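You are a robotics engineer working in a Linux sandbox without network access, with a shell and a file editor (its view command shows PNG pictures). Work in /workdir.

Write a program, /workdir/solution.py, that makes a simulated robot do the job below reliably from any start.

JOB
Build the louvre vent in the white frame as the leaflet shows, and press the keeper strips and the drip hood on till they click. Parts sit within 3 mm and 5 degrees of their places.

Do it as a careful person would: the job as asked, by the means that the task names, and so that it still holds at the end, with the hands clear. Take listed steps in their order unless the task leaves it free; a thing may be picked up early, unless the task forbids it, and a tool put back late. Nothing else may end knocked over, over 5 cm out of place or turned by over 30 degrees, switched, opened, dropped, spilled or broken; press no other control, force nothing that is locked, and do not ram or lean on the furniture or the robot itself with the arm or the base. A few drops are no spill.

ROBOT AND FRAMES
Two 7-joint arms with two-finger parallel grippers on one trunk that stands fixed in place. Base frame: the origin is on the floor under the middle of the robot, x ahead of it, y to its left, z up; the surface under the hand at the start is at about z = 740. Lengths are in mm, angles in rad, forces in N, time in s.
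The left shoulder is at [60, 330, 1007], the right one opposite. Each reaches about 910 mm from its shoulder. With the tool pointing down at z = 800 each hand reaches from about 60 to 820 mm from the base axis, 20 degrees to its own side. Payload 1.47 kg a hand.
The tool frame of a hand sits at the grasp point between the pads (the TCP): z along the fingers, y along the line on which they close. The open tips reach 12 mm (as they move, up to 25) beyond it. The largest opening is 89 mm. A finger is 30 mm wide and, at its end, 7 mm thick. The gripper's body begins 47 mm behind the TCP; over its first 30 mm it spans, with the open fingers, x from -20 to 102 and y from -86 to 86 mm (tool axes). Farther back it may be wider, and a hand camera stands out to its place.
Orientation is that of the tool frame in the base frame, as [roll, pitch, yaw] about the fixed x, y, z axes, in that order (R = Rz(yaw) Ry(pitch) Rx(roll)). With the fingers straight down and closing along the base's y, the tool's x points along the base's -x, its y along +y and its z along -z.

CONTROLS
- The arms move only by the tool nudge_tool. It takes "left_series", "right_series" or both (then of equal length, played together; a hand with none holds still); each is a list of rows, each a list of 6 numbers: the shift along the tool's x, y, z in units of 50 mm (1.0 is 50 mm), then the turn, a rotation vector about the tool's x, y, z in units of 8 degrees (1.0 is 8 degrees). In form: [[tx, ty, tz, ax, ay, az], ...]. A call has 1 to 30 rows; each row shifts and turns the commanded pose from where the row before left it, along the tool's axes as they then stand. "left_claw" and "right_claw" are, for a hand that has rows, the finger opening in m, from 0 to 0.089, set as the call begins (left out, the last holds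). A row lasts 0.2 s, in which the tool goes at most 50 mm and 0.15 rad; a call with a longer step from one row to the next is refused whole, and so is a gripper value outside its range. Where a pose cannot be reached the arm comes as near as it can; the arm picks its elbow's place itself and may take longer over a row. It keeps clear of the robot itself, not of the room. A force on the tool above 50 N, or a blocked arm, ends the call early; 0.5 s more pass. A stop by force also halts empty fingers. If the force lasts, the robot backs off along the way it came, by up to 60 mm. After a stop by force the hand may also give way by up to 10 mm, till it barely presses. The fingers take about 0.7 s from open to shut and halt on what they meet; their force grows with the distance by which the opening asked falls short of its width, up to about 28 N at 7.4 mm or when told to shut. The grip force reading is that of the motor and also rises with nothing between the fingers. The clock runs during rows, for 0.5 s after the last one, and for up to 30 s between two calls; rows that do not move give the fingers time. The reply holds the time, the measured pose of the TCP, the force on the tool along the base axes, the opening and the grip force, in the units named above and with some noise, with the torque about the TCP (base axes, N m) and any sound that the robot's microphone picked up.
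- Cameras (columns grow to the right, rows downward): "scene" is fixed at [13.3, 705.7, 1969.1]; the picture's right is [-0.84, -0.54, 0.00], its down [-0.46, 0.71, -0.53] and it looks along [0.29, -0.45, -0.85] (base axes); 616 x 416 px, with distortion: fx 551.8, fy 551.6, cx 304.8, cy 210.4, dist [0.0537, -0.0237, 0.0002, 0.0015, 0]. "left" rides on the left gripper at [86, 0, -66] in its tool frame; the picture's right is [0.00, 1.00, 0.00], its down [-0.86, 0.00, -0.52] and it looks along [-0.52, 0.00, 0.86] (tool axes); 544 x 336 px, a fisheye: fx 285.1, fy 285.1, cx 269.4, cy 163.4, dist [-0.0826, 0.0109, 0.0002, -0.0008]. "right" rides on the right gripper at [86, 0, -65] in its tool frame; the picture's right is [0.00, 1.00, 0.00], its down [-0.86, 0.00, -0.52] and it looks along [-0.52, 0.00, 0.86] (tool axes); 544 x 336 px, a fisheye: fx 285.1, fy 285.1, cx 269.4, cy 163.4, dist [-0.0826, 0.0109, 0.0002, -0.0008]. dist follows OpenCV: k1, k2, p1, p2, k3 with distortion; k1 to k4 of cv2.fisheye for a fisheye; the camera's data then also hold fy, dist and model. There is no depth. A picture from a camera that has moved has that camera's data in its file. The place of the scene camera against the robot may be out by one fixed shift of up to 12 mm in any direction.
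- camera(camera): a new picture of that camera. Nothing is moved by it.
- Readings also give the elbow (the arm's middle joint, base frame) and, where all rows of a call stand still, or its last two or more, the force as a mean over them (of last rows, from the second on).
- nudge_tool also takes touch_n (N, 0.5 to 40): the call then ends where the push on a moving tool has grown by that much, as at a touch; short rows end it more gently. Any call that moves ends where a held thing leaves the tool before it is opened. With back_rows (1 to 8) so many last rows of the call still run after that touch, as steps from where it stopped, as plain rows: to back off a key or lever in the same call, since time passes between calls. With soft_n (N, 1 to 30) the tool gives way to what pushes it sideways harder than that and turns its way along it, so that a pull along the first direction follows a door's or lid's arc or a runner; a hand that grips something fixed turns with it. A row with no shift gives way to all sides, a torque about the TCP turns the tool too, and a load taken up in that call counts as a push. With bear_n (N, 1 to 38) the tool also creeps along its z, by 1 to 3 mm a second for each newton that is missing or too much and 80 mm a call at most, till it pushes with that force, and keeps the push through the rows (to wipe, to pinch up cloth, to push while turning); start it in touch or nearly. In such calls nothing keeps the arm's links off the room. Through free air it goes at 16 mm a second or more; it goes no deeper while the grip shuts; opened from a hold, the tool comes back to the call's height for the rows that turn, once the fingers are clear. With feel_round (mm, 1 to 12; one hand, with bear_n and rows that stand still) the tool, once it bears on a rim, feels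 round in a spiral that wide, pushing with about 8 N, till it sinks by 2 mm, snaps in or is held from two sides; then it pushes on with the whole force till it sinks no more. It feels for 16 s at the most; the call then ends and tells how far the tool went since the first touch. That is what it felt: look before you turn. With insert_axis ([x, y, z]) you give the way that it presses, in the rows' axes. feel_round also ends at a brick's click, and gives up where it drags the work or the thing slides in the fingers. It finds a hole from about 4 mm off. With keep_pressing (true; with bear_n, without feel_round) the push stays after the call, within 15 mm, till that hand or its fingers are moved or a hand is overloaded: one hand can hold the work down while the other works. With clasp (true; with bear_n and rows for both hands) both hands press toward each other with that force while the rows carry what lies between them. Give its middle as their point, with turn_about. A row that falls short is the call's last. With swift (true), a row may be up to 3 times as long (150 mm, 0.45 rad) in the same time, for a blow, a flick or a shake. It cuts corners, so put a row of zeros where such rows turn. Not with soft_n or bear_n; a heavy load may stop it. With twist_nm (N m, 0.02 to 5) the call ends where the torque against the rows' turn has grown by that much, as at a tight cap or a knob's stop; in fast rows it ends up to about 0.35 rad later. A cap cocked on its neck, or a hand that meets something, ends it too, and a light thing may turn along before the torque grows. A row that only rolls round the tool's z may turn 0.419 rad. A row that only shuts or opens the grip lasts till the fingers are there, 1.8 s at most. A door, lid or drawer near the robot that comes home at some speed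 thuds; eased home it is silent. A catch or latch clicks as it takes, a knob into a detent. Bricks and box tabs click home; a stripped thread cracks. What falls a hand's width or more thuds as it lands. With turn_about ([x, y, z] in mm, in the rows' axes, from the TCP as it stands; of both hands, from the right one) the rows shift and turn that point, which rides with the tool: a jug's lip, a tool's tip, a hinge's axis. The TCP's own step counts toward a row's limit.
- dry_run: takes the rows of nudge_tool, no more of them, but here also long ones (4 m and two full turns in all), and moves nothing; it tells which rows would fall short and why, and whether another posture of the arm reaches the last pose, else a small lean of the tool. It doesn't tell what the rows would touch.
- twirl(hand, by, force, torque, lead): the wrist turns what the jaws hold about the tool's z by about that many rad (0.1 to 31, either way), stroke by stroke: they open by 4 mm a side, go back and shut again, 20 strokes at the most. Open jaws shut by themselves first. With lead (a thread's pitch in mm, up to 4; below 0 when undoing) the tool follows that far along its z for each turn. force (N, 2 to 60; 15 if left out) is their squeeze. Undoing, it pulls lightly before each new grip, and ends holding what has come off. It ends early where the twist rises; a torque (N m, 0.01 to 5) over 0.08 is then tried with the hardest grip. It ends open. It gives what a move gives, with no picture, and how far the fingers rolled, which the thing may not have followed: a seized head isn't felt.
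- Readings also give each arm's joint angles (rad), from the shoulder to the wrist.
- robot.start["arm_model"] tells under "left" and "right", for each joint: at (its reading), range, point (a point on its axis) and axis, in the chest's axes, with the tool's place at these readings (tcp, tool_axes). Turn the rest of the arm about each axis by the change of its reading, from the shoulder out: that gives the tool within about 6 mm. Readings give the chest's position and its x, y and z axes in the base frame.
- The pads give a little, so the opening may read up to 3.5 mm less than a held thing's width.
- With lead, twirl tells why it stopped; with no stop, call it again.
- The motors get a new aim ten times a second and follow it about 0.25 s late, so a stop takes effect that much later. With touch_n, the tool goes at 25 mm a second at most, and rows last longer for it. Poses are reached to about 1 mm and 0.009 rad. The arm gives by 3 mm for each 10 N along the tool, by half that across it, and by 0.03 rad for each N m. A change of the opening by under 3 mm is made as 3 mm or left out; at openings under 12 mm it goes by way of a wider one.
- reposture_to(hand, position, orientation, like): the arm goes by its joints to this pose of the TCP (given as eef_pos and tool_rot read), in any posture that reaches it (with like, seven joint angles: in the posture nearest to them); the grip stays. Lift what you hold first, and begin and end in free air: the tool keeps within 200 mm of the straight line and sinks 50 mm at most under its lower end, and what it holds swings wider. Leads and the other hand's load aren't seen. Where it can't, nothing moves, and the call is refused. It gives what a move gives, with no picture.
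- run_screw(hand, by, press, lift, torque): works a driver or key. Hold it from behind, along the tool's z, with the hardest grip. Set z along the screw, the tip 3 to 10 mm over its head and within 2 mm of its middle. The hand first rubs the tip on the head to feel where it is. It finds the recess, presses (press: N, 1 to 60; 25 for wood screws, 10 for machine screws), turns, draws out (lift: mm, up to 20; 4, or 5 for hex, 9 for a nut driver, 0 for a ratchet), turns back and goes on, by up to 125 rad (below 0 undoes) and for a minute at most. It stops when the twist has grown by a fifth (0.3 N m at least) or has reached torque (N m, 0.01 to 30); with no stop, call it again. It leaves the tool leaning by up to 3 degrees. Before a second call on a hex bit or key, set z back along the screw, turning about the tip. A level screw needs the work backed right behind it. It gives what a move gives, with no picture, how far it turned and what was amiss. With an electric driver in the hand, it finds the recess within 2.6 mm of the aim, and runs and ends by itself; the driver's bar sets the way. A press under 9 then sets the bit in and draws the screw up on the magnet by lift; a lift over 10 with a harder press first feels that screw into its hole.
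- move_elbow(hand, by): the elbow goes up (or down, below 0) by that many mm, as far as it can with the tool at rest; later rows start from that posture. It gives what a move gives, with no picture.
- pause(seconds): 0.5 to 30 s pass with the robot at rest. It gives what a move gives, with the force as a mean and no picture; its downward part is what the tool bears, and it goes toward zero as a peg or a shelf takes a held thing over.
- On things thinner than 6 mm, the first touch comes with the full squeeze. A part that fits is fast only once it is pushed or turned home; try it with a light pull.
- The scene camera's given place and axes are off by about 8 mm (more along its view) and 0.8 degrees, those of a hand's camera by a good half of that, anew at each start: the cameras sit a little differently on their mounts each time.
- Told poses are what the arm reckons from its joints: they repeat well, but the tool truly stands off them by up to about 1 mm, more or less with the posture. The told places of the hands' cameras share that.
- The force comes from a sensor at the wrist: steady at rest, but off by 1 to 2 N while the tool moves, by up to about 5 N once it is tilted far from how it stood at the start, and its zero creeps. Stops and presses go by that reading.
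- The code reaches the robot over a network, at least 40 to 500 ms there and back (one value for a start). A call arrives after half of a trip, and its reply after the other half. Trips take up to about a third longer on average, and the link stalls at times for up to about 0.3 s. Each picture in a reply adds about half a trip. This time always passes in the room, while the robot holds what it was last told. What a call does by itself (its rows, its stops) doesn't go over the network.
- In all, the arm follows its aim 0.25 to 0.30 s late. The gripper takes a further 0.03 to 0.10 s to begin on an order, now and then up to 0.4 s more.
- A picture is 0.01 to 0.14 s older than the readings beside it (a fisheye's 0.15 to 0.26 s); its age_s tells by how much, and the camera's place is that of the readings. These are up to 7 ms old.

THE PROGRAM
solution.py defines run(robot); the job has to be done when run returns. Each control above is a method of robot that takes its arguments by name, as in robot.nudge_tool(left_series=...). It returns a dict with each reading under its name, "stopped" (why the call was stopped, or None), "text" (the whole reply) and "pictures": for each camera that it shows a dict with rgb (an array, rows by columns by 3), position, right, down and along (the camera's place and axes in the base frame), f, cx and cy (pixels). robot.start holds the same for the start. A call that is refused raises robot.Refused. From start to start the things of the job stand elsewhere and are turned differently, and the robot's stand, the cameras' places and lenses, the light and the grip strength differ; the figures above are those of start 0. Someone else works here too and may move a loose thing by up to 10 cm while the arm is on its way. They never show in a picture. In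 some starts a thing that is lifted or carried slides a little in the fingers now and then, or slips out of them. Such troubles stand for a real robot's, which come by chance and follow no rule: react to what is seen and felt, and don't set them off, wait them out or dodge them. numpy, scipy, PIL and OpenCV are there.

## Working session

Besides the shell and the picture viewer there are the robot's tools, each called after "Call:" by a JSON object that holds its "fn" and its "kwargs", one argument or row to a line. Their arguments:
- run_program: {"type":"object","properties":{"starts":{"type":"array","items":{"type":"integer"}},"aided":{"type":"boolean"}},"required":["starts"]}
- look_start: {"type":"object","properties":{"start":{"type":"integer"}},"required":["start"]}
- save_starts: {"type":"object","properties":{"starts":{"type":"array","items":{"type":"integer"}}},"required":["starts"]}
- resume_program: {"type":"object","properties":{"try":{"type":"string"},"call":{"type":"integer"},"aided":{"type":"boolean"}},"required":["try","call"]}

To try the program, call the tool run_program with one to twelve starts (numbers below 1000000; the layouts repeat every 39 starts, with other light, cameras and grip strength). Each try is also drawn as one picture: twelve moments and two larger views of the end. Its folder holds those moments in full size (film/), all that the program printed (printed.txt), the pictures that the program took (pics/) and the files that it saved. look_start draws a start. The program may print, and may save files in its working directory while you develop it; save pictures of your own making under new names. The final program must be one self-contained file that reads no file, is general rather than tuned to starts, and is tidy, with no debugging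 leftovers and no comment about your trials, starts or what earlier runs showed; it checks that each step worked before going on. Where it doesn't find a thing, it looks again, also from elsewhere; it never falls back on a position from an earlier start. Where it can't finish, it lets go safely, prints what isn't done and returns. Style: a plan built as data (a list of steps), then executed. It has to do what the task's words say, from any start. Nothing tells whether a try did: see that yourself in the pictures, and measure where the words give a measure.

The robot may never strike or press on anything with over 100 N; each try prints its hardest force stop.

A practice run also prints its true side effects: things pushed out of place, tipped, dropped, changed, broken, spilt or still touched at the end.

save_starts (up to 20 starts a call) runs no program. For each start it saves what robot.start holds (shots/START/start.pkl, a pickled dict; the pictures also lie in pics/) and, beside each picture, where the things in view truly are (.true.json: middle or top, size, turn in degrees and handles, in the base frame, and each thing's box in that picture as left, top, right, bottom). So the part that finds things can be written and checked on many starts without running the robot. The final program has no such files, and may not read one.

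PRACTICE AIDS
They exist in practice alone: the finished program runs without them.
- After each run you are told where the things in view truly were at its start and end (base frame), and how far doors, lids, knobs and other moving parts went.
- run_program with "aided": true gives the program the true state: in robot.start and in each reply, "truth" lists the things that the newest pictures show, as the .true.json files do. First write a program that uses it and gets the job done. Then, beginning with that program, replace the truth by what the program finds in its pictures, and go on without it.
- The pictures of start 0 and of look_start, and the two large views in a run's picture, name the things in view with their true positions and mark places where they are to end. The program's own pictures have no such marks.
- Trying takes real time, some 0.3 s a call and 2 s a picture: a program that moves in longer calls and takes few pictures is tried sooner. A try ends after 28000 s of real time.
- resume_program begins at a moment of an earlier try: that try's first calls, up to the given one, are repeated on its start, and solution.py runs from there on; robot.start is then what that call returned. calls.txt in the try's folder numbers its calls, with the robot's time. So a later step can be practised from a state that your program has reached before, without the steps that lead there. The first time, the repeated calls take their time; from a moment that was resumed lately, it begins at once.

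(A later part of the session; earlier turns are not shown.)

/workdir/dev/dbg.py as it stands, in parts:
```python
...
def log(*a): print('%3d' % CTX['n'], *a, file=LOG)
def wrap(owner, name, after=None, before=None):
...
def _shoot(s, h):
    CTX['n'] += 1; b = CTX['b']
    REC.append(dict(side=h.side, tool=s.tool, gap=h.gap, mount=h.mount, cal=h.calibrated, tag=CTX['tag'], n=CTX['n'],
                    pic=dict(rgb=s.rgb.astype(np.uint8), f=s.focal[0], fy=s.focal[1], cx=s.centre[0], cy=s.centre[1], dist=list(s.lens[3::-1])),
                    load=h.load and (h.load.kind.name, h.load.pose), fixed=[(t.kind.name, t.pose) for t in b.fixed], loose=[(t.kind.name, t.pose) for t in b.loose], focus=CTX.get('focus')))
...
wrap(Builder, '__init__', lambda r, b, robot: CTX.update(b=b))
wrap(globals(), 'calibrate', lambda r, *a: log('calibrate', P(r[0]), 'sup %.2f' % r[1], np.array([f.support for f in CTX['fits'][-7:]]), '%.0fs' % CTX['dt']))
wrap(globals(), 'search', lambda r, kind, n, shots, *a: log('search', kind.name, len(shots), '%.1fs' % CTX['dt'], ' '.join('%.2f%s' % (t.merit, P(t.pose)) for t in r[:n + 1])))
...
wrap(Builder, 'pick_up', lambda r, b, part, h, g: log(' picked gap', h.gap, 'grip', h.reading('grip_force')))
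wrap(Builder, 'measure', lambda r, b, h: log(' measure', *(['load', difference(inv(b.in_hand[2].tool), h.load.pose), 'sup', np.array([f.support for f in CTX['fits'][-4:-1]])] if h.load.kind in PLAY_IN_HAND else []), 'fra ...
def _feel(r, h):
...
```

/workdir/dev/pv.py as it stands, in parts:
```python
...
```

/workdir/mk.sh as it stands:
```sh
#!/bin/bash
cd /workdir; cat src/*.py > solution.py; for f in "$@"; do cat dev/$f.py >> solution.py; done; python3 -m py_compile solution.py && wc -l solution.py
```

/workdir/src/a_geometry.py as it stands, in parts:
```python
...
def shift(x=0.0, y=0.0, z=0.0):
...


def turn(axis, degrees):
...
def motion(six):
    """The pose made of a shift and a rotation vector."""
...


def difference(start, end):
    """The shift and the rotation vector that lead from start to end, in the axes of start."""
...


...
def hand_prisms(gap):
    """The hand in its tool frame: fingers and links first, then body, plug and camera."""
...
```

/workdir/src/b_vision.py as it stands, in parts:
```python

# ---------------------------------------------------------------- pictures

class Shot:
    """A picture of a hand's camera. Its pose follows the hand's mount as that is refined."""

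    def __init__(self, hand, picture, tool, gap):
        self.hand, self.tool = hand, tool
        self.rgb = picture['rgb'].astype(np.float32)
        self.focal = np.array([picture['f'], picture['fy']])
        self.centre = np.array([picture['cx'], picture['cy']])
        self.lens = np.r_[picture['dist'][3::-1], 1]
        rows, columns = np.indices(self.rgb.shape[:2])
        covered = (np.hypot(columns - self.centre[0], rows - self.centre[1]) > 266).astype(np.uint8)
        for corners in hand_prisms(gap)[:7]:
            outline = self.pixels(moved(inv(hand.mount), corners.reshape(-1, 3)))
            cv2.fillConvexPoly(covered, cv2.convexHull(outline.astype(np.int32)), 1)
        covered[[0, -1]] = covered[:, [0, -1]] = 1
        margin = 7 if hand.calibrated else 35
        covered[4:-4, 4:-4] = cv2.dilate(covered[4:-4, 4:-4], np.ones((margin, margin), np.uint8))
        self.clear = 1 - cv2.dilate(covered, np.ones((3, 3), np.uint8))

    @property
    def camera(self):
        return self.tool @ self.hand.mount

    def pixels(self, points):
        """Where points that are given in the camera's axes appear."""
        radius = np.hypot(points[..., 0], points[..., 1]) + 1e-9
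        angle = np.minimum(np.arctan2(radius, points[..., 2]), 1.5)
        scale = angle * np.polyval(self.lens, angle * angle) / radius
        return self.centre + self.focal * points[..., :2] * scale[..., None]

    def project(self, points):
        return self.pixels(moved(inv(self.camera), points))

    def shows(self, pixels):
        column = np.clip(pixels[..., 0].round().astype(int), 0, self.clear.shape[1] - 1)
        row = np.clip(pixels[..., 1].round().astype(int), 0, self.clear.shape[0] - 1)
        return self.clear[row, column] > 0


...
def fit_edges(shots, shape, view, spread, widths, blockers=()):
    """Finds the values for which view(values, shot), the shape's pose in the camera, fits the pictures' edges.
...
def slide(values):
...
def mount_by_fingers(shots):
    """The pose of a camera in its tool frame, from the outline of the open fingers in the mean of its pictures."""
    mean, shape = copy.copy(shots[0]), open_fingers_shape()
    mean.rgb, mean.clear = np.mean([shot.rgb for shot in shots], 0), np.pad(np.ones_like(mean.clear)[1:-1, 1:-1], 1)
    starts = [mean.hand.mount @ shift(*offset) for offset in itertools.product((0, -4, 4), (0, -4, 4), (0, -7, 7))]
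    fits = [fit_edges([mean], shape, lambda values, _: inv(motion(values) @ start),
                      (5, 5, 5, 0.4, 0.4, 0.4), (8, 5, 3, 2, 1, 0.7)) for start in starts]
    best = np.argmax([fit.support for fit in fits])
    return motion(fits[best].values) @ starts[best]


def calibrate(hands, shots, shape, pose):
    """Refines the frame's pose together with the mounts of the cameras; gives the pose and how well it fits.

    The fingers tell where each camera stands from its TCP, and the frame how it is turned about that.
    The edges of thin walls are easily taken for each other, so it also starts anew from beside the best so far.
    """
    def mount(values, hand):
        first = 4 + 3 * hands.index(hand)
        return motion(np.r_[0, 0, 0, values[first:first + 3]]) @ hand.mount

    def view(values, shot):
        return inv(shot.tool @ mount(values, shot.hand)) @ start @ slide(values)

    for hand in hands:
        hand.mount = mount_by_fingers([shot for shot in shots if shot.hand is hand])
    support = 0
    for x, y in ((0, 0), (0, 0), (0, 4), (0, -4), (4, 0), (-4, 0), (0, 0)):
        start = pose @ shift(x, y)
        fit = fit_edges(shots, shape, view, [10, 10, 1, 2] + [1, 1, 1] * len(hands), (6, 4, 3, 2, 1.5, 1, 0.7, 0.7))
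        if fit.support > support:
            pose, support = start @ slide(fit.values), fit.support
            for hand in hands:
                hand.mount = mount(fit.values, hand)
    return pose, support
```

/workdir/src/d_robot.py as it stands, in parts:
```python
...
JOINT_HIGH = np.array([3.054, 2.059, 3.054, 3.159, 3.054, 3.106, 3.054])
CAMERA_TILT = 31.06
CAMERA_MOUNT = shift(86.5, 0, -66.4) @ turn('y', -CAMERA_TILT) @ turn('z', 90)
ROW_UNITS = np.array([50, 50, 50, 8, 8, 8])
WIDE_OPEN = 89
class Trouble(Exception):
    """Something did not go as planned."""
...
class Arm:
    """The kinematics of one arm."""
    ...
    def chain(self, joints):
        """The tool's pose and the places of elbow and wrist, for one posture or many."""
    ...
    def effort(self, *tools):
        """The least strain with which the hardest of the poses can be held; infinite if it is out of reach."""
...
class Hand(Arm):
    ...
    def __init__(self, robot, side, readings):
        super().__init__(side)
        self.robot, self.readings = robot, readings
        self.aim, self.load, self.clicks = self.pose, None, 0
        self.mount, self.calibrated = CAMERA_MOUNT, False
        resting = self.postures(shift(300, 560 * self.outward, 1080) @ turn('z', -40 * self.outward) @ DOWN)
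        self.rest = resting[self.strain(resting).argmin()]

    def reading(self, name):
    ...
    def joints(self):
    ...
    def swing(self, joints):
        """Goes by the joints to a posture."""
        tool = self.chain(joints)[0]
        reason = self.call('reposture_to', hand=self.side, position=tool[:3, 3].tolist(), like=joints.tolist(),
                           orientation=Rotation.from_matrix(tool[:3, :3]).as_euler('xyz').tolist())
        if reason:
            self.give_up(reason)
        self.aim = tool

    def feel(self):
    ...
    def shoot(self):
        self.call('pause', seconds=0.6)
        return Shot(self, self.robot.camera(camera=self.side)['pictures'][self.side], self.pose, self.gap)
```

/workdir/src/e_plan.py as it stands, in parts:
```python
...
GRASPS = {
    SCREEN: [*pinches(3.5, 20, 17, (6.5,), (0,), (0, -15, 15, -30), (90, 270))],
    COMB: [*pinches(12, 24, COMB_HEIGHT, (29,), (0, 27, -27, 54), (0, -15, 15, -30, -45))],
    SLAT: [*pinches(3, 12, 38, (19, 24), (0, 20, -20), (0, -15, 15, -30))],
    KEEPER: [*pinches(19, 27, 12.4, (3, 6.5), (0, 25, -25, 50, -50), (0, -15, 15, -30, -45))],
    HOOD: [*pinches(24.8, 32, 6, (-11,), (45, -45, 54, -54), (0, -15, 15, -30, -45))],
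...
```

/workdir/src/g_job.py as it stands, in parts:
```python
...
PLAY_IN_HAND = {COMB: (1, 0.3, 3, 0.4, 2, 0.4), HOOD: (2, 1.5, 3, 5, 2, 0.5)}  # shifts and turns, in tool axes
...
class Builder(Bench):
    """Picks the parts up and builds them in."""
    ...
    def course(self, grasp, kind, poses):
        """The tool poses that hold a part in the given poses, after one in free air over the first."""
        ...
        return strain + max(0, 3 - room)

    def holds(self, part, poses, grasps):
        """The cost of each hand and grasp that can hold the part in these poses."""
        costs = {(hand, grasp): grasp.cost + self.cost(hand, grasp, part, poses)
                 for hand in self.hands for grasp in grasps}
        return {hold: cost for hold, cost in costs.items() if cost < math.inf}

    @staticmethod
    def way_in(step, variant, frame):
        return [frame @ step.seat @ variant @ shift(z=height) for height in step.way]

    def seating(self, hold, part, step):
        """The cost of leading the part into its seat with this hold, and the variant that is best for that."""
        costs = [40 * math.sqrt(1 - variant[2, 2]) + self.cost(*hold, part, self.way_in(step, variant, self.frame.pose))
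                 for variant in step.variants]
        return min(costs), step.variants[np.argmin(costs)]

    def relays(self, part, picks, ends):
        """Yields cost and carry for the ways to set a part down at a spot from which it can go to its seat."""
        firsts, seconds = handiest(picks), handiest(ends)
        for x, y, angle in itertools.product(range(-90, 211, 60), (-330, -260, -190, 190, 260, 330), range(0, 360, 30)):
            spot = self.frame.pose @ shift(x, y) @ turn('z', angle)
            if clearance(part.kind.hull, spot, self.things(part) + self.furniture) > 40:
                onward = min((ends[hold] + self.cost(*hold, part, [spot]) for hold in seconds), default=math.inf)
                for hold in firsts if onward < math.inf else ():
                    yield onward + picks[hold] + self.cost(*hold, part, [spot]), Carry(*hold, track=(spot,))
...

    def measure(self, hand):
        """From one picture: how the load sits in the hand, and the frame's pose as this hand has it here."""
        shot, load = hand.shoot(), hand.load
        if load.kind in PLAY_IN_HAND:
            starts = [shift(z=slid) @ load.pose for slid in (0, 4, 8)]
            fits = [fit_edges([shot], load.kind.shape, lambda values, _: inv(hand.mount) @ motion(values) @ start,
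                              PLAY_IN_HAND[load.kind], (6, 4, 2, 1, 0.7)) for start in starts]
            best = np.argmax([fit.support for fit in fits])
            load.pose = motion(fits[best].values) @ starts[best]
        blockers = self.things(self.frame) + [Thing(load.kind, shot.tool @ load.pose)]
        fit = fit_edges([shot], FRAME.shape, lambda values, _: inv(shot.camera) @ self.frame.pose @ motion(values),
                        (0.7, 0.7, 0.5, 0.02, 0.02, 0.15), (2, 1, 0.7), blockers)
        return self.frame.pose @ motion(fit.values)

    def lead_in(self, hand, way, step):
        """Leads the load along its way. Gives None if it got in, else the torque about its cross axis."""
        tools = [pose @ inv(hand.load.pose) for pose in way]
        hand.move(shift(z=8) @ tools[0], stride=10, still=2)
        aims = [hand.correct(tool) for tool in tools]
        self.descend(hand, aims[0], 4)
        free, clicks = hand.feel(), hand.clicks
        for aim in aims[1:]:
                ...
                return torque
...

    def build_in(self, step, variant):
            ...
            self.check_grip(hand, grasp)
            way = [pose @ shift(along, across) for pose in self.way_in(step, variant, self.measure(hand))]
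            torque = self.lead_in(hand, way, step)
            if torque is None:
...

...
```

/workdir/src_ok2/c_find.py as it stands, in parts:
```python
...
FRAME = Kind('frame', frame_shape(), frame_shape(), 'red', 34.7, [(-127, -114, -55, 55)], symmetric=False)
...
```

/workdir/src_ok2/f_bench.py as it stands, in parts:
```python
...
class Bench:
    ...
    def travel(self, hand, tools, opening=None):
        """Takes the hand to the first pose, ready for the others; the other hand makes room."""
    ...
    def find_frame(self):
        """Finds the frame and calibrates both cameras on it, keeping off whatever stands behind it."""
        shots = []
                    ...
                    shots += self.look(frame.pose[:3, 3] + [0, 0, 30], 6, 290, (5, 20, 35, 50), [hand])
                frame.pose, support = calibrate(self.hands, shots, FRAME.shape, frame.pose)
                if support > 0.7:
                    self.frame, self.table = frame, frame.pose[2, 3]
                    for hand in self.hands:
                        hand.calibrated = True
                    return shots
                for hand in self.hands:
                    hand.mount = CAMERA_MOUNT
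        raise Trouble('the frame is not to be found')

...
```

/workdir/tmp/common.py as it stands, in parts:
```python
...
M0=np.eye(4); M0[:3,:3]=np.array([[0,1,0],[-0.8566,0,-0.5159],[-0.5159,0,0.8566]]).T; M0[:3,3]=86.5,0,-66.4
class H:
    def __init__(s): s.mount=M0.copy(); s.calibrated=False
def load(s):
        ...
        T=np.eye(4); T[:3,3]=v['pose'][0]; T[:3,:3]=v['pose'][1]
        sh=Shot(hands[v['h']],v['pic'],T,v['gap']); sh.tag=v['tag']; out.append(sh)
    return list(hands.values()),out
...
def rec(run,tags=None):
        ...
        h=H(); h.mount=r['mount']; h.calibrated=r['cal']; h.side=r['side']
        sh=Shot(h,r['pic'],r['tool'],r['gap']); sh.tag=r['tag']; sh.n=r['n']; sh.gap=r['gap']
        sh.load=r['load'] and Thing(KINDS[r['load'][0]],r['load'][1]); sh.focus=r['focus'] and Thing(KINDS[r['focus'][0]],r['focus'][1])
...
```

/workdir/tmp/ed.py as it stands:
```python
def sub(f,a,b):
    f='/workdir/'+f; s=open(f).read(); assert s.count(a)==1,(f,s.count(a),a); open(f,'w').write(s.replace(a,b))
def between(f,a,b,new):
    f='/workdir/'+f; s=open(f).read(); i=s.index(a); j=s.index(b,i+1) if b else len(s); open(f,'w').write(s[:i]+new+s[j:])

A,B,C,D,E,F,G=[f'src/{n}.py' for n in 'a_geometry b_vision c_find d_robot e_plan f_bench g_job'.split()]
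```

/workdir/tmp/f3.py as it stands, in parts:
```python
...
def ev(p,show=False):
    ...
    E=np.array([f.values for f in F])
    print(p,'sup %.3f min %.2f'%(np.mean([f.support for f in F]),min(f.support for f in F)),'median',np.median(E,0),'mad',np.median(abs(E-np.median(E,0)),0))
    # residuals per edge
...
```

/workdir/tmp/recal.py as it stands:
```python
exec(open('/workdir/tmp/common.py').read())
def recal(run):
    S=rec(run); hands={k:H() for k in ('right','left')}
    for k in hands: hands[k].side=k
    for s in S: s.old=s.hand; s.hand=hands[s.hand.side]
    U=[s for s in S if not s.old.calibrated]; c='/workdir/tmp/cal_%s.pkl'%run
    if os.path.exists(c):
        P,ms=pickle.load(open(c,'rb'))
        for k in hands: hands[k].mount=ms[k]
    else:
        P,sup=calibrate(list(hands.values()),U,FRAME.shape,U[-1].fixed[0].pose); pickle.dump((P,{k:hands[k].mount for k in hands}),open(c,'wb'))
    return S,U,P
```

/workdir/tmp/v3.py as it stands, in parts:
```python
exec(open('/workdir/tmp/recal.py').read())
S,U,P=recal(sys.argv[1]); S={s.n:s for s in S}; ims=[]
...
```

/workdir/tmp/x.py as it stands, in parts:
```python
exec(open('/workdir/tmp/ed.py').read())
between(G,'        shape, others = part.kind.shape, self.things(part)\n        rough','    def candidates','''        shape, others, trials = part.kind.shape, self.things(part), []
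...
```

View /workdir/tmp/a.png

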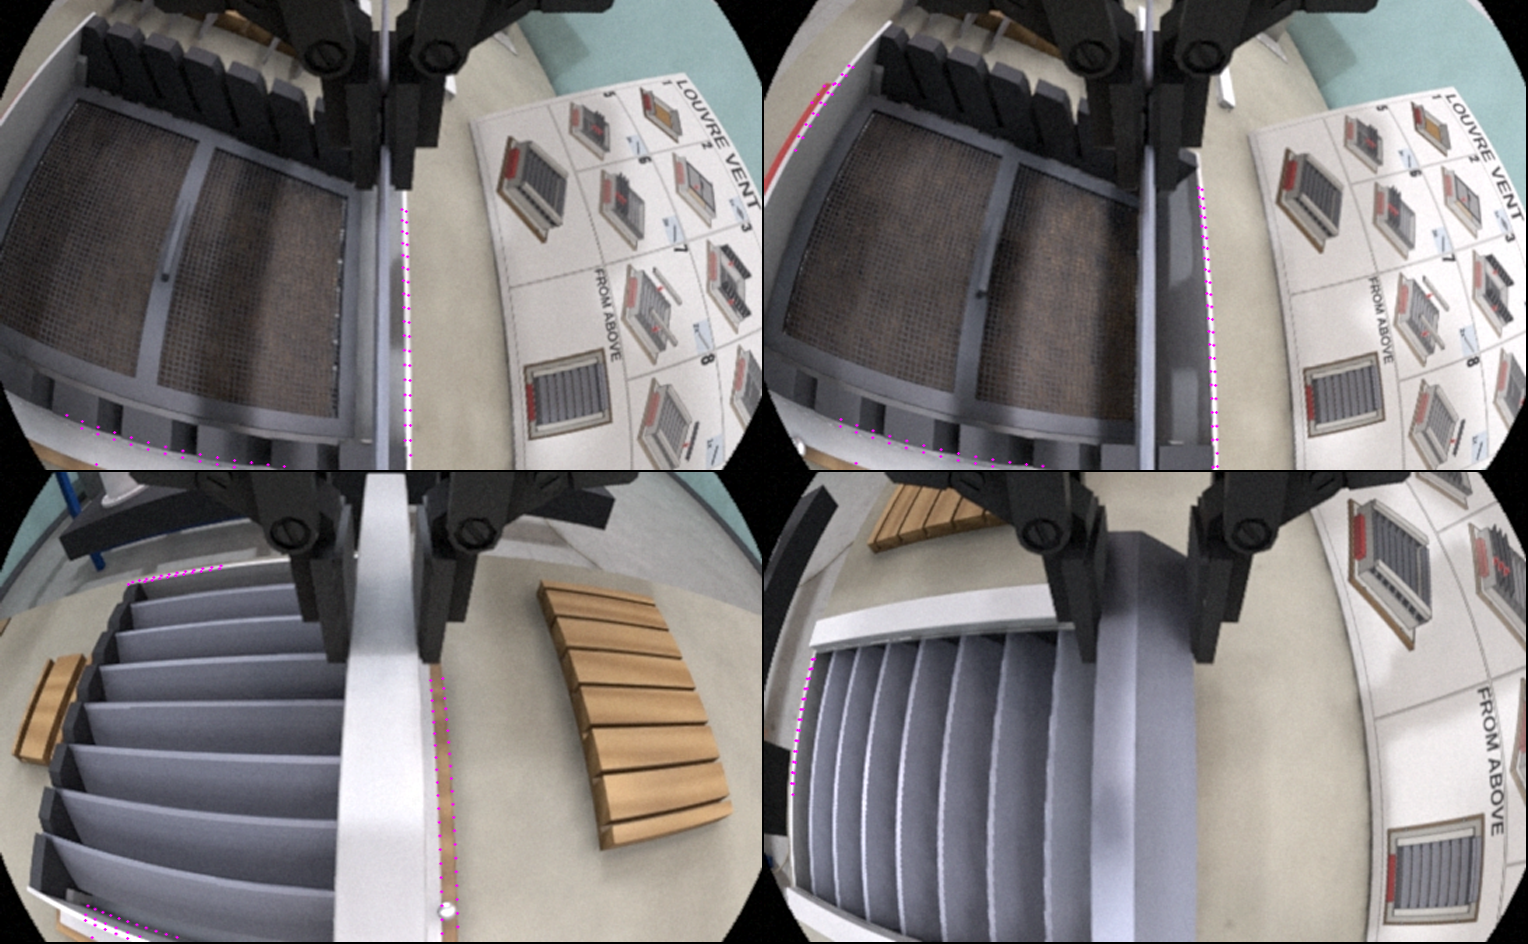

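```bash
cd /workdir && sed -i "s/REC.append(dict(side=h.side,/REC.append(dict(joints=h.joints, side=h.side,/" dev/dbg.py && sed -i "s/sh.tag=r\['tag'\];/sh.tag=r['tag']; sh.joints=r.get('joints');/" tmp/common.py && cat > dev/valid.py <<'E'

def _valid(b, kinds):
    b.find_frame()
    CTX['tag'] = 'valid'
    for hand in b.hands:
        for i, gi in ((1, 0), (2, 5), (3, 0), (3, 1), (9, 0), (9, 1), (12, 0)):
            step = PLAN[i]; g = GRASPS[step.kind][gi]
            for v in step.variants[:1]:
                with contextlib.suppress(Trouble):
                    c = b.course(g, step.kind, b.way_in(step, v, b.frame.pose))
                    if hand.effort(*c) < 8:
                        b.travel(hand, c, 89); CTX['tag'] = 'valid%d' % i; hand.shoot()
    raise Trouble('x')
Builder.survey = _valid
PLAN = PLAN[:]
Builder.park = (lambda p: lambda b, but=None: p(b, but) if but else None)(Builder.park)
_print = print
def print(*a, **k):
    if 'file' in k: _print(*a, **k)
E
./mk.sh dbg valid
```

```text
1537 solution.py
```

Call:
{"fn": "run_program", "kwargs": {
  "starts": [43,80,110,51,54]
}}

```text
start 43: the program ran to its end; ended at 238 s after 111 calls; force stops 0; side effects: none; picture: runs/041_start43/film.png
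truly, at the start (base frame, mm): insect screen middle [453.0, -289.0, 748.0], turned -91.0 degrees; black slat comb middle [481.0, -126.0, 767.0], turned -90.0 degrees; black slat comb middle [344.0, 114.0, 763.0], turned -179.0 degrees; louvre slat middle [381.0, 305.0, 764.0], turned -90.0 degrees; louvre slat middle [411.0, 305.0, 764.0], turned -90.0 degrees; louvre slat middle [441.0, 305.0, 764.0], turned -90.0 degrees; louvre slat middle [471.0, 305.0, 764.0], turned -90.0 degrees; louvre slat middle [501.0, 305.0, 764.0], turned -90.0 degrees; louvre slat middle [531.0, 305.0, 764.0], turned -90.0 degrees; louvre slat middle [561.0, 305.0, 764.0], turned -90.0 degrees; white keeper strip middle [615.0, 315.0, 746.0], turned 4.0 degrees; white keeper strip middle [821.0, 305.0, 746.0], turned -144.0 degrees; drip hood middle [645.0, -194.0, 747.0], turned -91.0 degrees
truly, at the end (base frame, mm): insect screen middle [453.0, -289.0, 748.0], turned -91.0 degrees; black slat comb middle [481.0, -126.0, 767.0], turned -90.0 degrees; black slat comb middle [344.0, 114.0, 763.0], turned -179.0 degrees; louvre slat middle [381.0, 305.0, 764.0], turned -90.0 degrees; louvre slat middle [411.0, 305.0, 764.0], turned -90.0 degrees; louvre slat middle [441.0, 305.0, 764.0], turned -90.0 degrees; louvre slat middle [471.0, 305.0, 764.0], turned -90.0 degrees; louvre slat middle [501.0, 305.0, 764.0], turned -90.0 degrees; louvre slat middle [531.0, 305.0, 764.0], turned -90.0 degrees; louvre slat middle [561.0, 305.0, 764.0], turned -90.0 degrees; white keeper strip middle [615.0, 315.0, 746.0], turned 4.0 degrees; white keeper strip middle [821.0, 305.0, 746.0], turned -144.0 degrees; drip hood middle [645.0, -194.0, 747.0], turned -91.0 degrees; leaflet middle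 [843.0, -69.0, 873.0], turned -91.0 degrees
truly, parts that move: mailer right inner wall turns from 90 (shut) to 0 (open) degrees: 0 at the start, 0 to 0 on the way, 0 at the end

start 80: the program ran to its end; ended at 183 s after 109 calls; force stops 0; side effects: none; picture: runs/041_start80/film.png
truly, at the start (base frame, mm): insect screen middle [458.0, -440.0, 748.0], turned -162.0 degrees; black slat comb middle [481.0, -226.0, 767.0], turned -90.0 degrees; black slat comb middle [360.0, -28.0, 763.0], turned -2.0 degrees; louvre slat middle [381.0, 205.0, 764.0], turned -90.0 degrees; louvre slat middle [411.0, 205.0, 764.0], turned -90.0 degrees; louvre slat middle [441.0, 205.0, 764.0], turned -90.0 degrees; louvre slat middle [471.0, 205.0, 764.0], turned -90.0 degrees; louvre slat middle [501.0, 205.0, 764.0], turned -90.0 degrees; louvre slat middle [531.0, 205.0, 764.0], turned -90.0 degrees; louvre slat middle [561.0, 205.0, 764.0], turned -90.0 degrees; white keeper strip middle [601.0, 220.0, 746.0], turned -2.0 degrees; white keeper strip middle [666.0, 262.0, 746.0], turned -10.0 degrees; drip hood middle [747.0, -404.0, 747.0], turned -26.0 degrees; label middle [529.0, 465.0, 815.0], turned -90.0 degrees; label feeder middle [567.0, 465.0, 777.0], turned -90.0 degrees
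truly, at the end (base frame, mm): insect screen middle [458.0, -440.0, 748.0], turned -162.0 degrees; black slat comb middle [481.0, -226.0, 767.0], turned -90.0 degrees; black slat comb middle [360.0, -28.0, 763.0], turned -2.0 degrees; louvre slat middle [381.0, 205.0, 764.0], turned -90.0 degrees; louvre slat middle [411.0, 205.0, 764.0], turned -90.0 degrees; louvre slat middle [441.0, 205.0, 764.0], turned -90.0 degrees; louvre slat middle [471.0, 205.0, 764.0], turned -90.0 degrees; louvre slat middle [501.0, 205.0, 764.0], turned -90.0 degrees; louvre slat middle [531.0, 205.0, 764.0], turned -90.0 degrees; louvre slat middle [561.0, 205.0, 764.0], turned -90.0 degrees; white keeper strip middle [601.0, 220.0, 746.0], turned -2.0 degrees; white keeper strip middle [666.0, 262.0, 746.0], turned -10.0 degrees; drip hood middle [747.0, -404.0, 747.0], turned -26.0 degrees; leaflet middle [836.0, 69.0, 873.0], turned -86.0 degrees
truly, parts that move: mailer right front ear turns from 90 (shut) to 0 (open) degrees: -0 at the start, -0 to -0 on the way, -0 at the end; mailer right inner wall turns from 90 (shut) to 0 (open) degrees: 0 at the start, 0 to 0 on the way, 0 at the end

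start 110: the program ran to its end; ended at 148 s after 88 calls; force stops 0; side effects: none; picture: runs/041_start110/film.png
truly, at the start (base frame, mm): insect screen middle [593.0, -279.0, 748.0], turned 147.0 degrees; black slat comb middle [631.0, -26.0, 767.0], turned -90.0 degrees; black slat comb middle [631.0, -78.0, 767.0], turned -90.0 degrees; louvre slat middle [531.0, 405.0, 764.0], turned -90.0 degrees; louvre slat middle [561.0, 405.0, 764.0], turned -90.0 degrees; louvre slat middle [591.0, 405.0, 764.0], turned -90.0 degrees; louvre slat middle [621.0, 405.0, 764.0], turned -90.0 degrees; louvre slat middle [651.0, 405.0, 764.0], turned -90.0 degrees; louvre slat middle [681.0, 405.0, 764.0], turned -90.0 degrees; louvre slat middle [711.0, 405.0, 764.0], turned -90.0 degrees; white keeper strip middle [766.0, 430.0, 746.0], turned -4.0 degrees; white keeper strip middle [917.0, 471.0, 746.0], turned -84.0 degrees; drip hood middle [818.0, -29.0, 747.0], turned 75.0 degrees
truly, at the end (base frame, mm): insect screen middle [593.0, -279.0, 748.0], turned 147.0 degrees; black slat comb middle [631.0, -26.0, 767.0], turned -90.0 degrees; black slat comb middle [631.0, -78.0, 767.0], turned -90.0 degrees; louvre slat middle [531.0, 405.0, 764.0], turned -90.0 degrees; louvre slat middle [561.0, 405.0, 764.0], turned -90.0 degrees; louvre slat middle [591.0, 405.0, 764.0], turned -90.0 degrees; louvre slat middle [621.0, 405.0, 764.0], turned -90.0 degrees; louvre slat middle [651.0, 405.0, 764.0], turned -90.0 degrees; louvre slat middle [681.0, 405.0, 764.0], turned -90.0 degrees; louvre slat middle [711.0, 405.0, 764.0], turned -90.0 degrees; white keeper strip middle [766.0, 430.0, 746.0], turned -4.0 degrees; white keeper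 strip middle [917.0, 471.0, 746.0], turned -84.0 degrees; drip hood middle [818.0, -29.0, 747.0], turned 75.0 degrees; leaflet middle [983.0, 129.0, 873.0], turned -89.0 degrees

start 51: the program ran to its end; ended at 214 s after 109 calls; force stops 0; side effects: none; picture: runs/041_start51/film.png
truly, at the start (base frame, mm): insect screen middle [533.0, -399.0, 748.0], turned 10.0 degrees; black slat comb middle [531.0, -126.0, 767.0], turned -90.0 degrees; black slat comb middle [531.0, -178.0, 767.0], turned -90.0 degrees; louvre slat middle [431.0, 305.0, 764.0], turned -90.0 degrees; louvre slat middle [461.0, 305.0, 764.0], turned -90.0 degrees; louvre slat middle [491.0, 305.0, 764.0], turned -90.0 degrees; louvre slat middle [521.0, 305.0, 764.0], turned -90.0 degrees; louvre slat middle [551.0, 305.0, 764.0], turned -90.0 degrees; louvre slat middle [581.0, 305.0, 764.0], turned -90.0 degrees; louvre slat middle [611.0, 305.0, 764.0], turned -90.0 degrees; white keeper strip middle [666.0, 327.0, 746.0], turned 3.0 degrees; white keeper strip middle [792.0, 422.0, 746.0], turned 176.0 degrees; drip hood middle [746.0, -201.0, 747.0], turned -84.0 degrees
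truly, at the end (base frame, mm): insect screen middle [533.0, -399.0, 748.0], turned 10.0 degrees; black slat comb middle [531.0, -126.0, 767.0], turned -90.0 degrees; black slat comb middle [531.0, -178.0, 767.0], turned -90.0 degrees; louvre slat middle [431.0, 305.0, 764.0], turned -90.0 degrees; louvre slat middle [461.0, 305.0, 764.0], turned -90.0 degrees; louvre slat middle [491.0, 305.0, 764.0], turned -90.0 degrees; louvre slat middle [521.0, 305.0, 764.0], turned -90.0 degrees; louvre slat middle [551.0, 305.0, 764.0], turned -90.0 degrees; louvre slat middle [581.0, 305.0, 764.0], turned -90.0 degrees; louvre slat middle [611.0, 305.0, 764.0], turned -90.0 degrees; white keeper strip middle [666.0, 327.0, 746.0], turned 3.0 degrees; white keeper strip middle [792.0, 422.0, 746.0], turned 176.0 degrees; drip hood middle [746.0, -201.0, 747.0], turned -84.0 degrees; leaflet middle [915.0, 84.0, 873.0], turned -89.0 degrees
truly, parts that move: mailer right front ear turns from 90 (shut) to 0 (open) degrees: -0 at the start, -0 to -0 on the way, -0 at the end; mailer right inner wall turns from 90 (shut) to 0 (open) degrees: 0 at the start, 0 to 0 on the way, 0 at the end

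start 54: the program ran to its end; ended at 197 s after 108 calls; force stops 0; side effects: none; picture: runs/041_start54/film.png
truly, at the start (base frame, mm): insect screen middle [484.0, -300.0, 748.0], turned 55.0 degrees; black slat comb middle [481.0, -76.0, 767.0], turned -90.0 degrees; black slat comb middle [714.0, -83.0, 763.0], turned -92.0 degrees; louvre slat middle [381.0, 355.0, 764.0], turned -90.0 degrees; louvre slat middle [411.0, 355.0, 764.0], turned -90.0 degrees; louvre slat middle [441.0, 355.0, 764.0], turned -90.0 degrees; louvre slat middle [471.0, 355.0, 764.0], turned -90.0 degrees; louvre slat middle [501.0, 355.0, 764.0], turned -90.0 degrees; louvre slat middle [531.0, 355.0, 764.0], turned -90.0 degrees; louvre slat middle [561.0, 355.0, 764.0], turned -90.0 degrees; white keeper strip middle [643.0, 384.0, 746.0], turned 12.0 degrees; white keeper strip middle [710.0, 178.0, 746.0], turned 176.0 degrees; drip hood middle [864.0, -186.0, 747.0], turned 159.0 degrees; label middle [529.0, 615.0, 815.0], turned -90.0 degrees
truly, at the end (base frame, mm): insect screen middle [484.0, -300.0, 748.0], turned 55.0 degrees; black slat comb middle [481.0, -76.0, 767.0], turned -90.0 degrees; black slat comb middle [714.0, -83.0, 763.0], turned -92.0 degrees; louvre slat middle [381.0, 355.0, 764.0], turned -90.0 degrees; louvre slat middle [411.0, 355.0, 764.0], turned -90.0 degrees; louvre slat middle [441.0, 355.0, 764.0], turned -90.0 degrees; louvre slat middle [471.0, 355.0, 764.0], turned -90.0 degrees; louvre slat middle [501.0, 355.0, 764.0], turned -90.0 degrees; louvre slat middle [531.0, 355.0, 764.0], turned -90.0 degrees; louvre slat middle [561.0, 355.0, 764.0], turned -90.0 degrees; white keeper strip middle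 [643.0, 384.0, 746.0], turned 12.0 degrees; white keeper strip middle [710.0, 178.0, 746.0], turned 176.0 degrees; drip hood middle [864.0, -186.0, 747.0], turned 159.0 degrees; leaflet middle [864.0, 188.0, 873.0], turned -84.0 degrees
truly, parts that move: mailer right inner wall turns from 90 (shut) to 0 (open) degrees: 0 at the start, 0 to 0 on the way, 0 at the end
```

```bash
cd /workdir && export OMP_NUM_THREADS=1 OPENBLAS_NUM_THREADS=1; cat > tmp/f7.py <<'E'
exec(open('/workdir/tmp/recal.py').read().replace("exec(open('/workdir/tmp/common.py').read())","exec(open('/workdir/tmp/common.py').read().replace('[abc]_','[abcd]_'))"))
arms={k:Arm(k) for k in ('left','right')}
def run1(run):
  S,U,P=recal(run); V=[s for s in S if s.tag.startswith('valid')]; sides=['right','left']
  for s in S:
    a=arms[s.hand.side]; T=a.chain(s.joints)[0]
    s.J=np.array([difference(T,a.chain(s.joints+np.eye(7)[i]*1e-4)[0])/1e-4*np.pi/180 for i in range(7)])
  print(run,len(U),len(V))
  for name,sp in (('none',[1e-3]*10),('shift',[1e-3]*7+[.7]*3),('joints',[.05]*7+[1e-3]*3),('joints2',[.15]*7+[1e-3]*3)):
    def cam(v,s):
        w=v[4+13*sides.index(s.hand.side):][:13]
        return shift(*w[10:])@s.tool@motion(w[3:10]@s.J)@motion(np.r_[0,0,0,w[:3]])@s.hand.mount
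    best=None
    for x,y in ((0,0),):
        f=fit_edges(U,FRAME.shape,lambda v,s: inv(cam(v,s))@P@slide(v),[10,10,.3,2]+([1,1,1]+sp)*2,(4,3,2,1.5,1,.7,.7))
    Q=P@slide(f.values); out={}
    for k,SS in (('U',U),('V',V)):
      R=[]
      for s in SS:
        C=cam(f.values,s); bl=[]
        F=[(fit_edges([s],FRAME.shape,lambda v,_: inv(C)@Q@shift(x,y)@motion(v),(2,2,1,.02,.02,.3),(2,1,.7),bl),x,y) for x,y in ((0,0),(2,0),(-2,0),(0,2),(0,-2))]
        g,x,y=max(F,key=lambda r:r[0].support-.02*(abs(r[1])+abs(r[2])))
        if g.count>150: R.append((g.values+[x,y,0,0,0,0])[[0,1,2,5]])
      out[k]=np.array(R)
    print('  %-8s'%name,'sup %.3f'%f.support,Q[:3,3].round(1),'U',np.sqrt((out['U']**2).mean(0)),'V',np.sqrt((out['V']**2).mean(0)),'max',abs(out['V']).max(0)[:3],len(out['V']),*(['\n      ',f.values[7:14],f.values[20:27]] if name=='joints2' else []),flush=True)
for r in sys.argv[1:]: run1(r)
E
python3 tmp/f7.py 041_start43 041_start80 041_start110 > tmp/o1 & python3 tmp/f7.py 041_start51 041_start54 > tmp/o2; wait; cat tmp/o1 tmp/o2
```

```text
041_start43 20 14
  none     sup 0.849 [516.5  35.1 739.9] U [0.48 0.37 0.56 0.06] V [0.68 0.31 0.4  0.06] max [1.1  0.61 0.79] 14
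  shift    sup 0.864 [516.5  35.3 739.9] U [0.2  0.37 0.65 0.06] V [0.45 0.49 0.33 0.06] max [0.91 0.97 0.71] 14
  joints   sup 0.865 [516.1  34.8 739.8] U [0.24 0.26 0.46 0.05] V [0.29 0.22 0.47 0.06] max [0.57 0.5  1.09] 14
  joints2  sup 0.865 [516.1  34.9 739.8] U [0.25 0.26 0.46 0.05] V [0.29 0.26 0.54 0.06] max [0.6  0.62 1.3 ] 14 
       [ 0.07  0.04 -0.08 -0.06  0.    0.04 -0.  ] [0.02 0.04 0.02 0.02 0.09 0.03 0.  ]
041_start80 20 13
  none     sup 0.820 [516.  -65.1 740.1] U [0.91 1.15 0.73 0.15] V [0.85 1.11 0.77 0.08] max [1.93 2.55 1.8 ] 13
  shift    sup 0.847 [516.5 -64.5 740. ] U [0.29 1.31 1.   0.14] V [1.04 0.48 0.45 0.09] max [2.18 1.15 0.91] 13
  joints   sup 0.911 [515.8 -65.1 739.8] U [0.11 0.39 0.5  0.06] V [0.35 0.19 0.22 0.06] max [0.79 0.41 0.44] 13
  joints2  sup 0.910 [515.8 -65.1 739.8] U [0.11 0.39 0.5  0.05] V [0.35 0.2  0.22 0.06] max [0.78 0.4  0.46] 13 
       [ 0.05  0.11 -0.16 -0.03  0.12  0.2   0.01] [ 0.03  0.01 -0.01  0.02 -0.02 -0.01  0.  ]
041_start110 20 7
  none     sup 0.861 [666.4 134.3 739.8] U [0.36 0.66 0.4  0.05] V [0.48 0.7  0.52 0.06] max [0.78 0.92 1.05] 7
  shift    sup 0.896 [666.4 134.4 739.9] U [0.26 0.28 0.24 0.06] V [0.28 0.23 0.35 0.06] max [0.57 0.44 0.82] 7
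  joints   sup 0.899 [665.8 134.8 739.8] U [0.24 0.25 0.23 0.04] V [0.18 0.26 0.32 0.05] max [0.44 0.53 0.76] 7
  joints2  sup 0.899 [665.8 134.8 739.8] U [0.24 0.25 0.22 0.04] V [0.18 0.26 0.33 0.05] max [0.43 0.54 0.76] 7 
       [ 0.12  0.02  0.    0.02 -0.02 -0.05  0.01] [ 0.04  0.01  0.01 -0.01  0.    0.02  0.  ]
041_start51 20 13
  none     sup 0.853 [566.3  35.2 740.2] U [0.61 0.5  0.48 0.05] V [0.72 0.6  0.36 0.05] max [1.18 1.46 0.71] 13
  shift    sup 0.883 [566.1  35.2 740.2] U [0.33 0.42 0.49 0.04] V [0.48 0.52 0.36 0.05] max [0.87 1.17 0.68] 13
  joints   sup 0.880 [565.8  34.4 739.8] U [0.24 0.28 0.31 0.05] V [0.28 0.32 0.29 0.05] max [0.63 0.7  0.54] 13
  joints2  sup 0.880 [565.8  34.4 739.7] U [0.24 0.28 0.3  0.05] V [0.31 0.34 0.33 0.05] max [0.74 0.71 0.65] 13 
       [-0.01  0.09 -0.07 -0.14 -0.01  0.14 -0.02] [ 0.02  0.05  0.03  0.    0.06  0.07 -0.  ]
041_start54 20 13
  none     sup 0.867 [515.8  85.  739.5] U [0.43 0.55 0.57 0.06] V [0.48 0.22 0.34 0.07] max [1.03 0.33 0.77] 13
  shift    sup 0.872 [515.7  85.  739.5] U [0.39 0.52 0.46 0.06] V [0.33 0.26 0.48 0.07] max [0.8  0.49 0.91] 13
  joints   sup 0.875 [516.   84.8 739.7] U [0.38 0.53 0.38 0.06] V [0.21 0.21 0.37 0.05] max [0.45 0.38 0.83] 13
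  joints2  sup 0.875 [516.   84.8 739.7] U [0.38 0.53 0.38 0.06] V [0.22 0.21 0.37 0.05] max [0.45 0.37 0.83] 13 
       [ 0.02  0.02 -0.01  0.03 -0.03 -0.02  0.  ] [-0.04 -0.01  0.02 -0.08 -0.    0.05 -0.  ]
```

```bash
cd /workdir && python3 - <<'E'
exec(open('/workdir/tmp/ed.py').read())
s=open(B).read(); s=s[:s.index('def calibrate(')]+'''def calibrate(hands, shots, shape, pose):
    """Refines the frame's pose together with the cameras' mounts and the joints' zeros; gives None if it fits badly.

    The fingers tell where each camera stands from its TCP, and the frame how it is turned about that.
    The edges of thin walls are easily taken for each other, so it also starts anew from beside the best so far.
    """
    def own(values, hand):
        """A hand's share of the values: the turn of its camera and the offsets of its joints."""
        share = values[4:].reshape(len(hands), 10)[hands.index(hand)]
        return motion(np.r_[0, 0, 0, share[:3]]), share[3:]

    def view(values, shot):
        twist, offsets = own(start + values, shot.hand)
        return inv(shot.tool @ motion(offsets @ shot.leverage) @ twist @ shot.hand.mount) @ pose @ slide(start + values)

    for hand in hands:
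        hand.mount = mount_by_fingers([shot for shot in shots if shot.hand is hand])
    spread = [10, 10, 0.5, 2] + ([1] * 3 + [0.05] * 7) * len(hands)
    best, support = np.zeros(len(spread)), 0
    for aside in ((0, 0), (0, 0), (0, 4), (0, -4), (4, 0), (-4, 0), (0, 0)):
        start = best + np.pad(aside, (0, len(spread) - 2))
        fit = fit_edges(shots, shape, view, spread, (6, 4, 3, 2, 1.5, 1, 0.7, 0.7))
        if fit.support > support:
            best, support = start + fit.values, fit.support
    if support < 0.7:
        return None
    for hand in hands:
        twist, hand.offsets = own(best, hand)
        hand.mount, hand.calibrated = twist @ hand.mount, True
    for shot in shots:
        shot.tool = shot.tool @ motion(shot.hand.offsets @ shot.leverage)
    return pose @ slide(best)
'''
s=s.replace("starts = [mean.hand.mount @ shift(*offset)","starts = [CAMERA_MOUNT @ shift(*offset)")
s=s.replace('''    def __init__(self, hand, picture, tool, gap):
        self.hand, self.tool = hand, tool
''','''    def __init__(self, hand, picture):
        self.hand, self.tool, self.leverage = hand, hand.pose, hand.leverage
''').replace("hand_prisms(gap)[:7]","hand_prisms(hand.gap)[:7]")
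s=s.replace('''# ---------------------------------------------------------------- pictures

''','''# ---------------------------------------------------------------- pictures

CAMERA_TILT = 31.06
CAMERA_MOUNT = shift(86.5, 0, -66.4) @ turn('y', -CAMERA_TILT) @ turn('z', 90)


''')
open(B,'w').write(s)
sub(D,'''CAMERA_TILT = 31.06
CAMERA_MOUNT = shift(86.5, 0, -66.4) @ turn('y', -CAMERA_TILT) @ turn('z', 90)
''','')
sub(D,'''        self.aim, self.load, self.clicks = self.pose, None, 0
        self.mount, self.calibrated = CAMERA_MOUNT, False
''','''        self.mount, self.offsets, self.calibrated = CAMERA_MOUNT, np.zeros(7), False
        self.aim, self.load, self.clicks = self.pose, None, 0
''')
sub(D,'''    @property
    def pose(self):
        pose = shift(*self.reading('eef_pos'))
        pose[:3, :3] = Rotation.from_euler('xyz', self.reading('tool_rot')).as_matrix()
        return pose
''','''    @property
    def leverage(self):
        """How the tool shifts and turns, in its own axes, for a degree of each joint."""
        tool, *others = self.chain(self.joints + np.radians(np.eye(8, 7, -1) / 100))[0]
        return 100 * np.array([difference(tool, other) for other in others])

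    @property
    def pose(self):
        """The tool's pose as told, put right for the offsets of the joints."""
        told = shift(*self.reading('eef_pos'))
        told[:3, :3] = Rotation.from_euler('xyz', self.reading('tool_rot')).as_matrix()
        return told @ motion(self.offsets @ self.leverage)
''')
sub(D,"        self.aim = tool\n","        self.aim = tool @ motion(self.offsets @ self.leverage)\n")
sub(D,"['pictures'][self.side], self.pose, self.gap)","['pictures'][self.side])")
sub(F,'''                frame.pose, support = calibrate(self.hands, shots, FRAME.shape, frame.pose)
                if support > 0.7:
                    self.frame, self.table = frame, frame.pose[2, 3]
                    for hand in self.hands:
                        hand.calibrated = True
                    return shots
                for hand in self.hands:
                    hand.mount = CAMERA_MOUNT
''','''                pose = calibrate(self.hands, shots, FRAME.shape, frame.pose)
                if pose is not None:
                    frame.pose, self.frame, self.table = pose, frame, pose[2, 3]
                    return shots
''')
sub(F,"calibrates both cameras on it","calibrates both arms and their cameras on it")
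between(G,"    def measure(self","    def lead_in(",'''    @staticmethod
    def measure(hand):
        """Corrects from a picture how the load sits in the hand."""
        shot, load = hand.shoot(), hand.load
        starts = [shift(z=slid) @ load.pose for slid in (0, 4, 8)]
        fits = [fit_edges([shot], load.kind.shape, lambda values, _: inv(hand.mount) @ motion(values) @ start,
                          PLAY_IN_HAND[load.kind], (6, 4, 2, 1, 0.7)) for start in starts]
        best = np.argmax([fit.support for fit in fits])
        load.pose = motion(fits[best].values) @ starts[best]

''')
sub(G,'''            way = [pose @ shift(along, across) for pose in self.way_in(step, variant, self.measure(hand))]
''','''            if part.kind in PLAY_IN_HAND:
                self.measure(hand)
            way = [pose @ shift(along, across) for pose in self.way_in(step, variant)]
''')
sub(G,'''    @staticmethod
    def way_in(step, variant, frame):
        return [frame @ step.seat''','''    def way_in(self, step, variant):
        return [self.frame.pose @ step.seat''')
s=open(G).read().replace("self.way_in(step, variant, self.frame.pose)","self.way_in(step, variant)"); open(G,'w').write(s)
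s=open('dev/dbg.py').read()
s=s.replace("log('calibrate', P(r[0]), 'sup %.2f' % r[1], np.array([f.support for f in CTX['fits'][-7:]]),","log('calibrate', r is not None and P(r), 'sup', np.array([f.support for f in CTX['fits'][-7:]]), *[h.offsets for h in a[0]],")
i=s.index("wrap(Builder, 'measure'"); j=s.index('\n',i)
s=s[:i]+"wrap(Builder, 'measure', lambda r, h: log(' measure load', difference(inv(CTX['b'].in_hand[2].tool), h.load.pose), 'sup', np.array([f.support for f in CTX['fits'][-3:]]), 'gap', h.gap))"+s[j:]
s=s.replace("dict(joints=h.joints,","dict(joints=h.joints, leverage=s.leverage,")
open('dev/dbg.py','w').write(s)
s=open('tmp/common.py').read()
s=s.replace("class H:","def mkshot(h,pic,T,gap,lev=None):\n    h.pose,h.gap,h.leverage=T,gap,lev; return Shot(h,pic)\nclass H:").replace("sh=Shot(","sh=mkshot(").replace("r['tool'],r['gap'])","r['tool'],r['gap'],r.get('leverage'))")
open('tmp/common.py','w').write(s)
E
./mk.sh dbg; cut -c1-200 runs/040_start51/log.txt | sed -n '/drip hood onto/,$p' | grep -v "   at \|other post" | head -50; cut -c1-200 runs/040_start51/log.txt | grep -n "bear\|TROUBLE" | head -12
```

```text
1528 solution.py
528 == press the drip hood onto the far wall t 994.1
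528  plan (746.7 -200.8 740.2|-83.9) right grasp(0 0 26|lean 0 -0|yaw -0) (655.5 -319.9 740.2|-83.9) > (386.5 -319.4 740.2|-0.1) 3.1s
534  confirm True [-1.43 -0.47  0.   -0.  ] sup [0.71 0.42 0.71 0.42 0.4 ] 0.69 123
545     STOP stopped in row 1 (right hand): the force on the tool passed its limit at 50 N (the readings are from after the stop); the commanded pose is now the measured one
546  slid to (397.1 -320.1 740.2|-0.5) gap 16.1
546  plan (397.1 -320.1 740.2|-0.5) left grasp(-57 0 17|lean -15 -0|yaw 180) lean 0 0.4s
552  confirm True [-19.57   5.2    0.     0.04] sup [0.57 0.78 0.57 0.36 0.45] 0.46 178
552  plan (377.6 -314.7 740.2|-0.5) left grasp(-48 0 17|lean -15 -0|yaw 180) lean 0 0.7s
555  confirm True [20.55 -0.1   0.   -0.03] sup [0.88 0.46 0.58 0.41 0.56] 0.72 166
555  plan (398.1 -315.0 740.2|-0.5) left grasp(-57 0 17|lean -15 0|yaw -0) lean 0 0.5s
558  confirm True [-0.97  0.03  0.    0.  ] sup [0.91 0.41 0.59 0.48 0.59] 0.92 178
565  picked gap 24.9 grip 28.1
569  measure load [-1.76 -0.09 -2.09  3.86 -0.05  0.06] sup [0.94 0.95 0.96] frame [-0.15  0.    0.11 -0.  ] sup 0.96 gap 24.9
575  lead_in -> None [ 0.49 -0.51  2.75] F [-2.4 -0.2  0.1]
594    bear [ -0.  -0. -38.] 12 [[-3, 2, 34], [-3, 1, 35], [0, 0, 35], [-1, 0, 0]]
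595   stroke 38 N short 1.2 [ 0.  -7.5 14.7]
610    bear [ -0.  -0. -38.] 11 [[-2, 1, 32], [-2, 2, 34], [-2, 1, 35], [-1, 1, 1]]
611   stroke 38 N short 0.9 [45.  -7.5 14.7]
625    bear [ -0.  -0. -38.] 10 [[-2, 0, 32], [-4, 1, 35], [-3, 2, 35], [-1, 0, 1]]
626   stroke 38 N short 0.5 [-45.   -7.5  14.7]
631   stroke 0 N short 0.6 [ 0.  -7.5 14.7]
646    bear [ -0.  -0. -38.] 11 [[-4, 2, 34], [0, 1, 33], [-2, 2, 36], [-1, 0, 1]]
647   stroke 38 N short 0.5 [ 0.  -7.5 14.7]
663    bear [ -0.  -0. -38.] 12 [[-2, 1, 33], [-2, 1, 34], [-2, 1, 35], [-1, 0, 0]]
664   stroke 38 N short 1.2 [45.  -7.5 14.7]
679    bear [ -0.  -0. -38.] 11 [[-4, 1, 34], [-1, 0, 34], [-2, 1, 36], [-1, 1, 1]]
680   stroke 38 N short 0.5 [-45.   -7.5  14.7]
685   stroke 0 N short 0.7 [ 0.  -7.5 14.7]
700    bear [ -0.  -0. -38.] 11 [[-2, 2, 33], [-3, 2, 34], [-2, 1, 35], [-1, 1, 1]]
701   stroke 38 N short 0.5 [ 0.  -7.5 14.7]
716    bear [ -0.  -0. -38.] 11 [[-2, 1, 32], [-4, 2, 35], [-3, 1, 36], [-1, 0, 0]]
717   stroke 38 N short 0.8 [45.  -7.5 14.7]
731    bear [ -0.  -0. -38.] 10 [[-2, 0, 32], [-3, 2, 34], [-4, 2, 35], [0, 0, 1]]
732   stroke 38 N short 0.7 [-45.   -7.5  14.7]
737   stroke 0 N short 0.5 [ 0.  -7.5 14.7]
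737    TROUBLE in attempt the drip hood is not in its seat
737 == press the drip hood onto the far wall t 1375.3
737  plan (682.1 35.0 788.8|-90.1) left grasp(-45 0 14|lean 0 -0|yaw -0) lean 0 0.9s
742  confirm True [2.18 1.5  0.   0.  ] sup [0.97 0.97 0.46 0.46 0.46] 0.92 123
749  picked gap 24.9 grip 28.3
752  measure load [-1.17 -0.12 -1.04  4.81 -0.62 -0.09] sup [0.87 0.88 0.89] frame [-0.03  0.    0.03  0.01] sup 1.00 gap 24.9
758  lead_in -> None [ 0.06 -0.17  3.63] F [-0.7  0.3  0.2]
769     heard: snap F [-6.4  3.2 24.2]
770    bear [ -0.   0. -38.] 5 [[-6, 4, 15], [-6, 3, 22], [-6, 3, 24], [0, 0, 0]]
771   stroke 38 N short 1.3 [-0.  -7.5 14.7]
776   stroke 0 N short 0.8 [-0.  -7.5 14.7]
778 end: cpu 78 wall 780
117:458    bear [  0   0 -22] 7 [[-4, 1, 16], [-2, 1, 17], [-4, 1, 19], [-3, 0, 0]]
122:472    bear [  0   0 -22] 4 [[-3, 1, 7], [-4, 1, 12], [-6, 2, 16], [-3, 1, -1]]
136:520    bear [  0   0 -22] 5 [[-4, 2, 12], [-4, 1, 14], [-4, 3, 16], [1, -1, -1]]
155:594    bear [ -0.  -0. -38.] 12 [[-3, 2, 34], [-3, 1, 35], [0, 0, 35], [-1, 0, 0]]
157:610    bear [ -0.  -0. -38.] 11 [[-2, 1, 32], [-2, 2, 34], [-2, 1, 35], [-1, 1, 1]]
159:625    bear [ -0.  -0. -38.] 10 [[-2, 0, 32], [-4, 1, 35], [-3, 2, 35], [-1, 0, 1]]
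162:646    bear [ -0.  -0. -38.] 11 [[-4, 2, 34], [0, 1, 33], [-2, 2, 36], [-1, 0, 1]]
164:663    bear [ -0.  -0. -38.] 12 [[-2, 1, 33], [-2, 1, 34], [-2, 1, 35], [-1, 0, 0]]
166:679    bear [ -0.  -0. -38.] 11 [[-4, 1, 34], [-1, 0, 34], [-2, 1, 36], [-1, 1, 1]]
169:700    bear [ -0.  -0. -38.] 11 [[-2, 2, 33], [-3, 2, 34], [-2, 1, 35], [-1, 1, 1]]
171:716    bear [ -0.  -0. -38.] 11 [[-2, 1, 32], [-4, 2, 35], [-3, 1, 36], [-1, 0, 0]]
173:731    bear [ -0.  -0. -38.] 10 [[-2, 0, 32], [-3, 2, 34], [-4, 2, 35], [0, 0, 1]]
```

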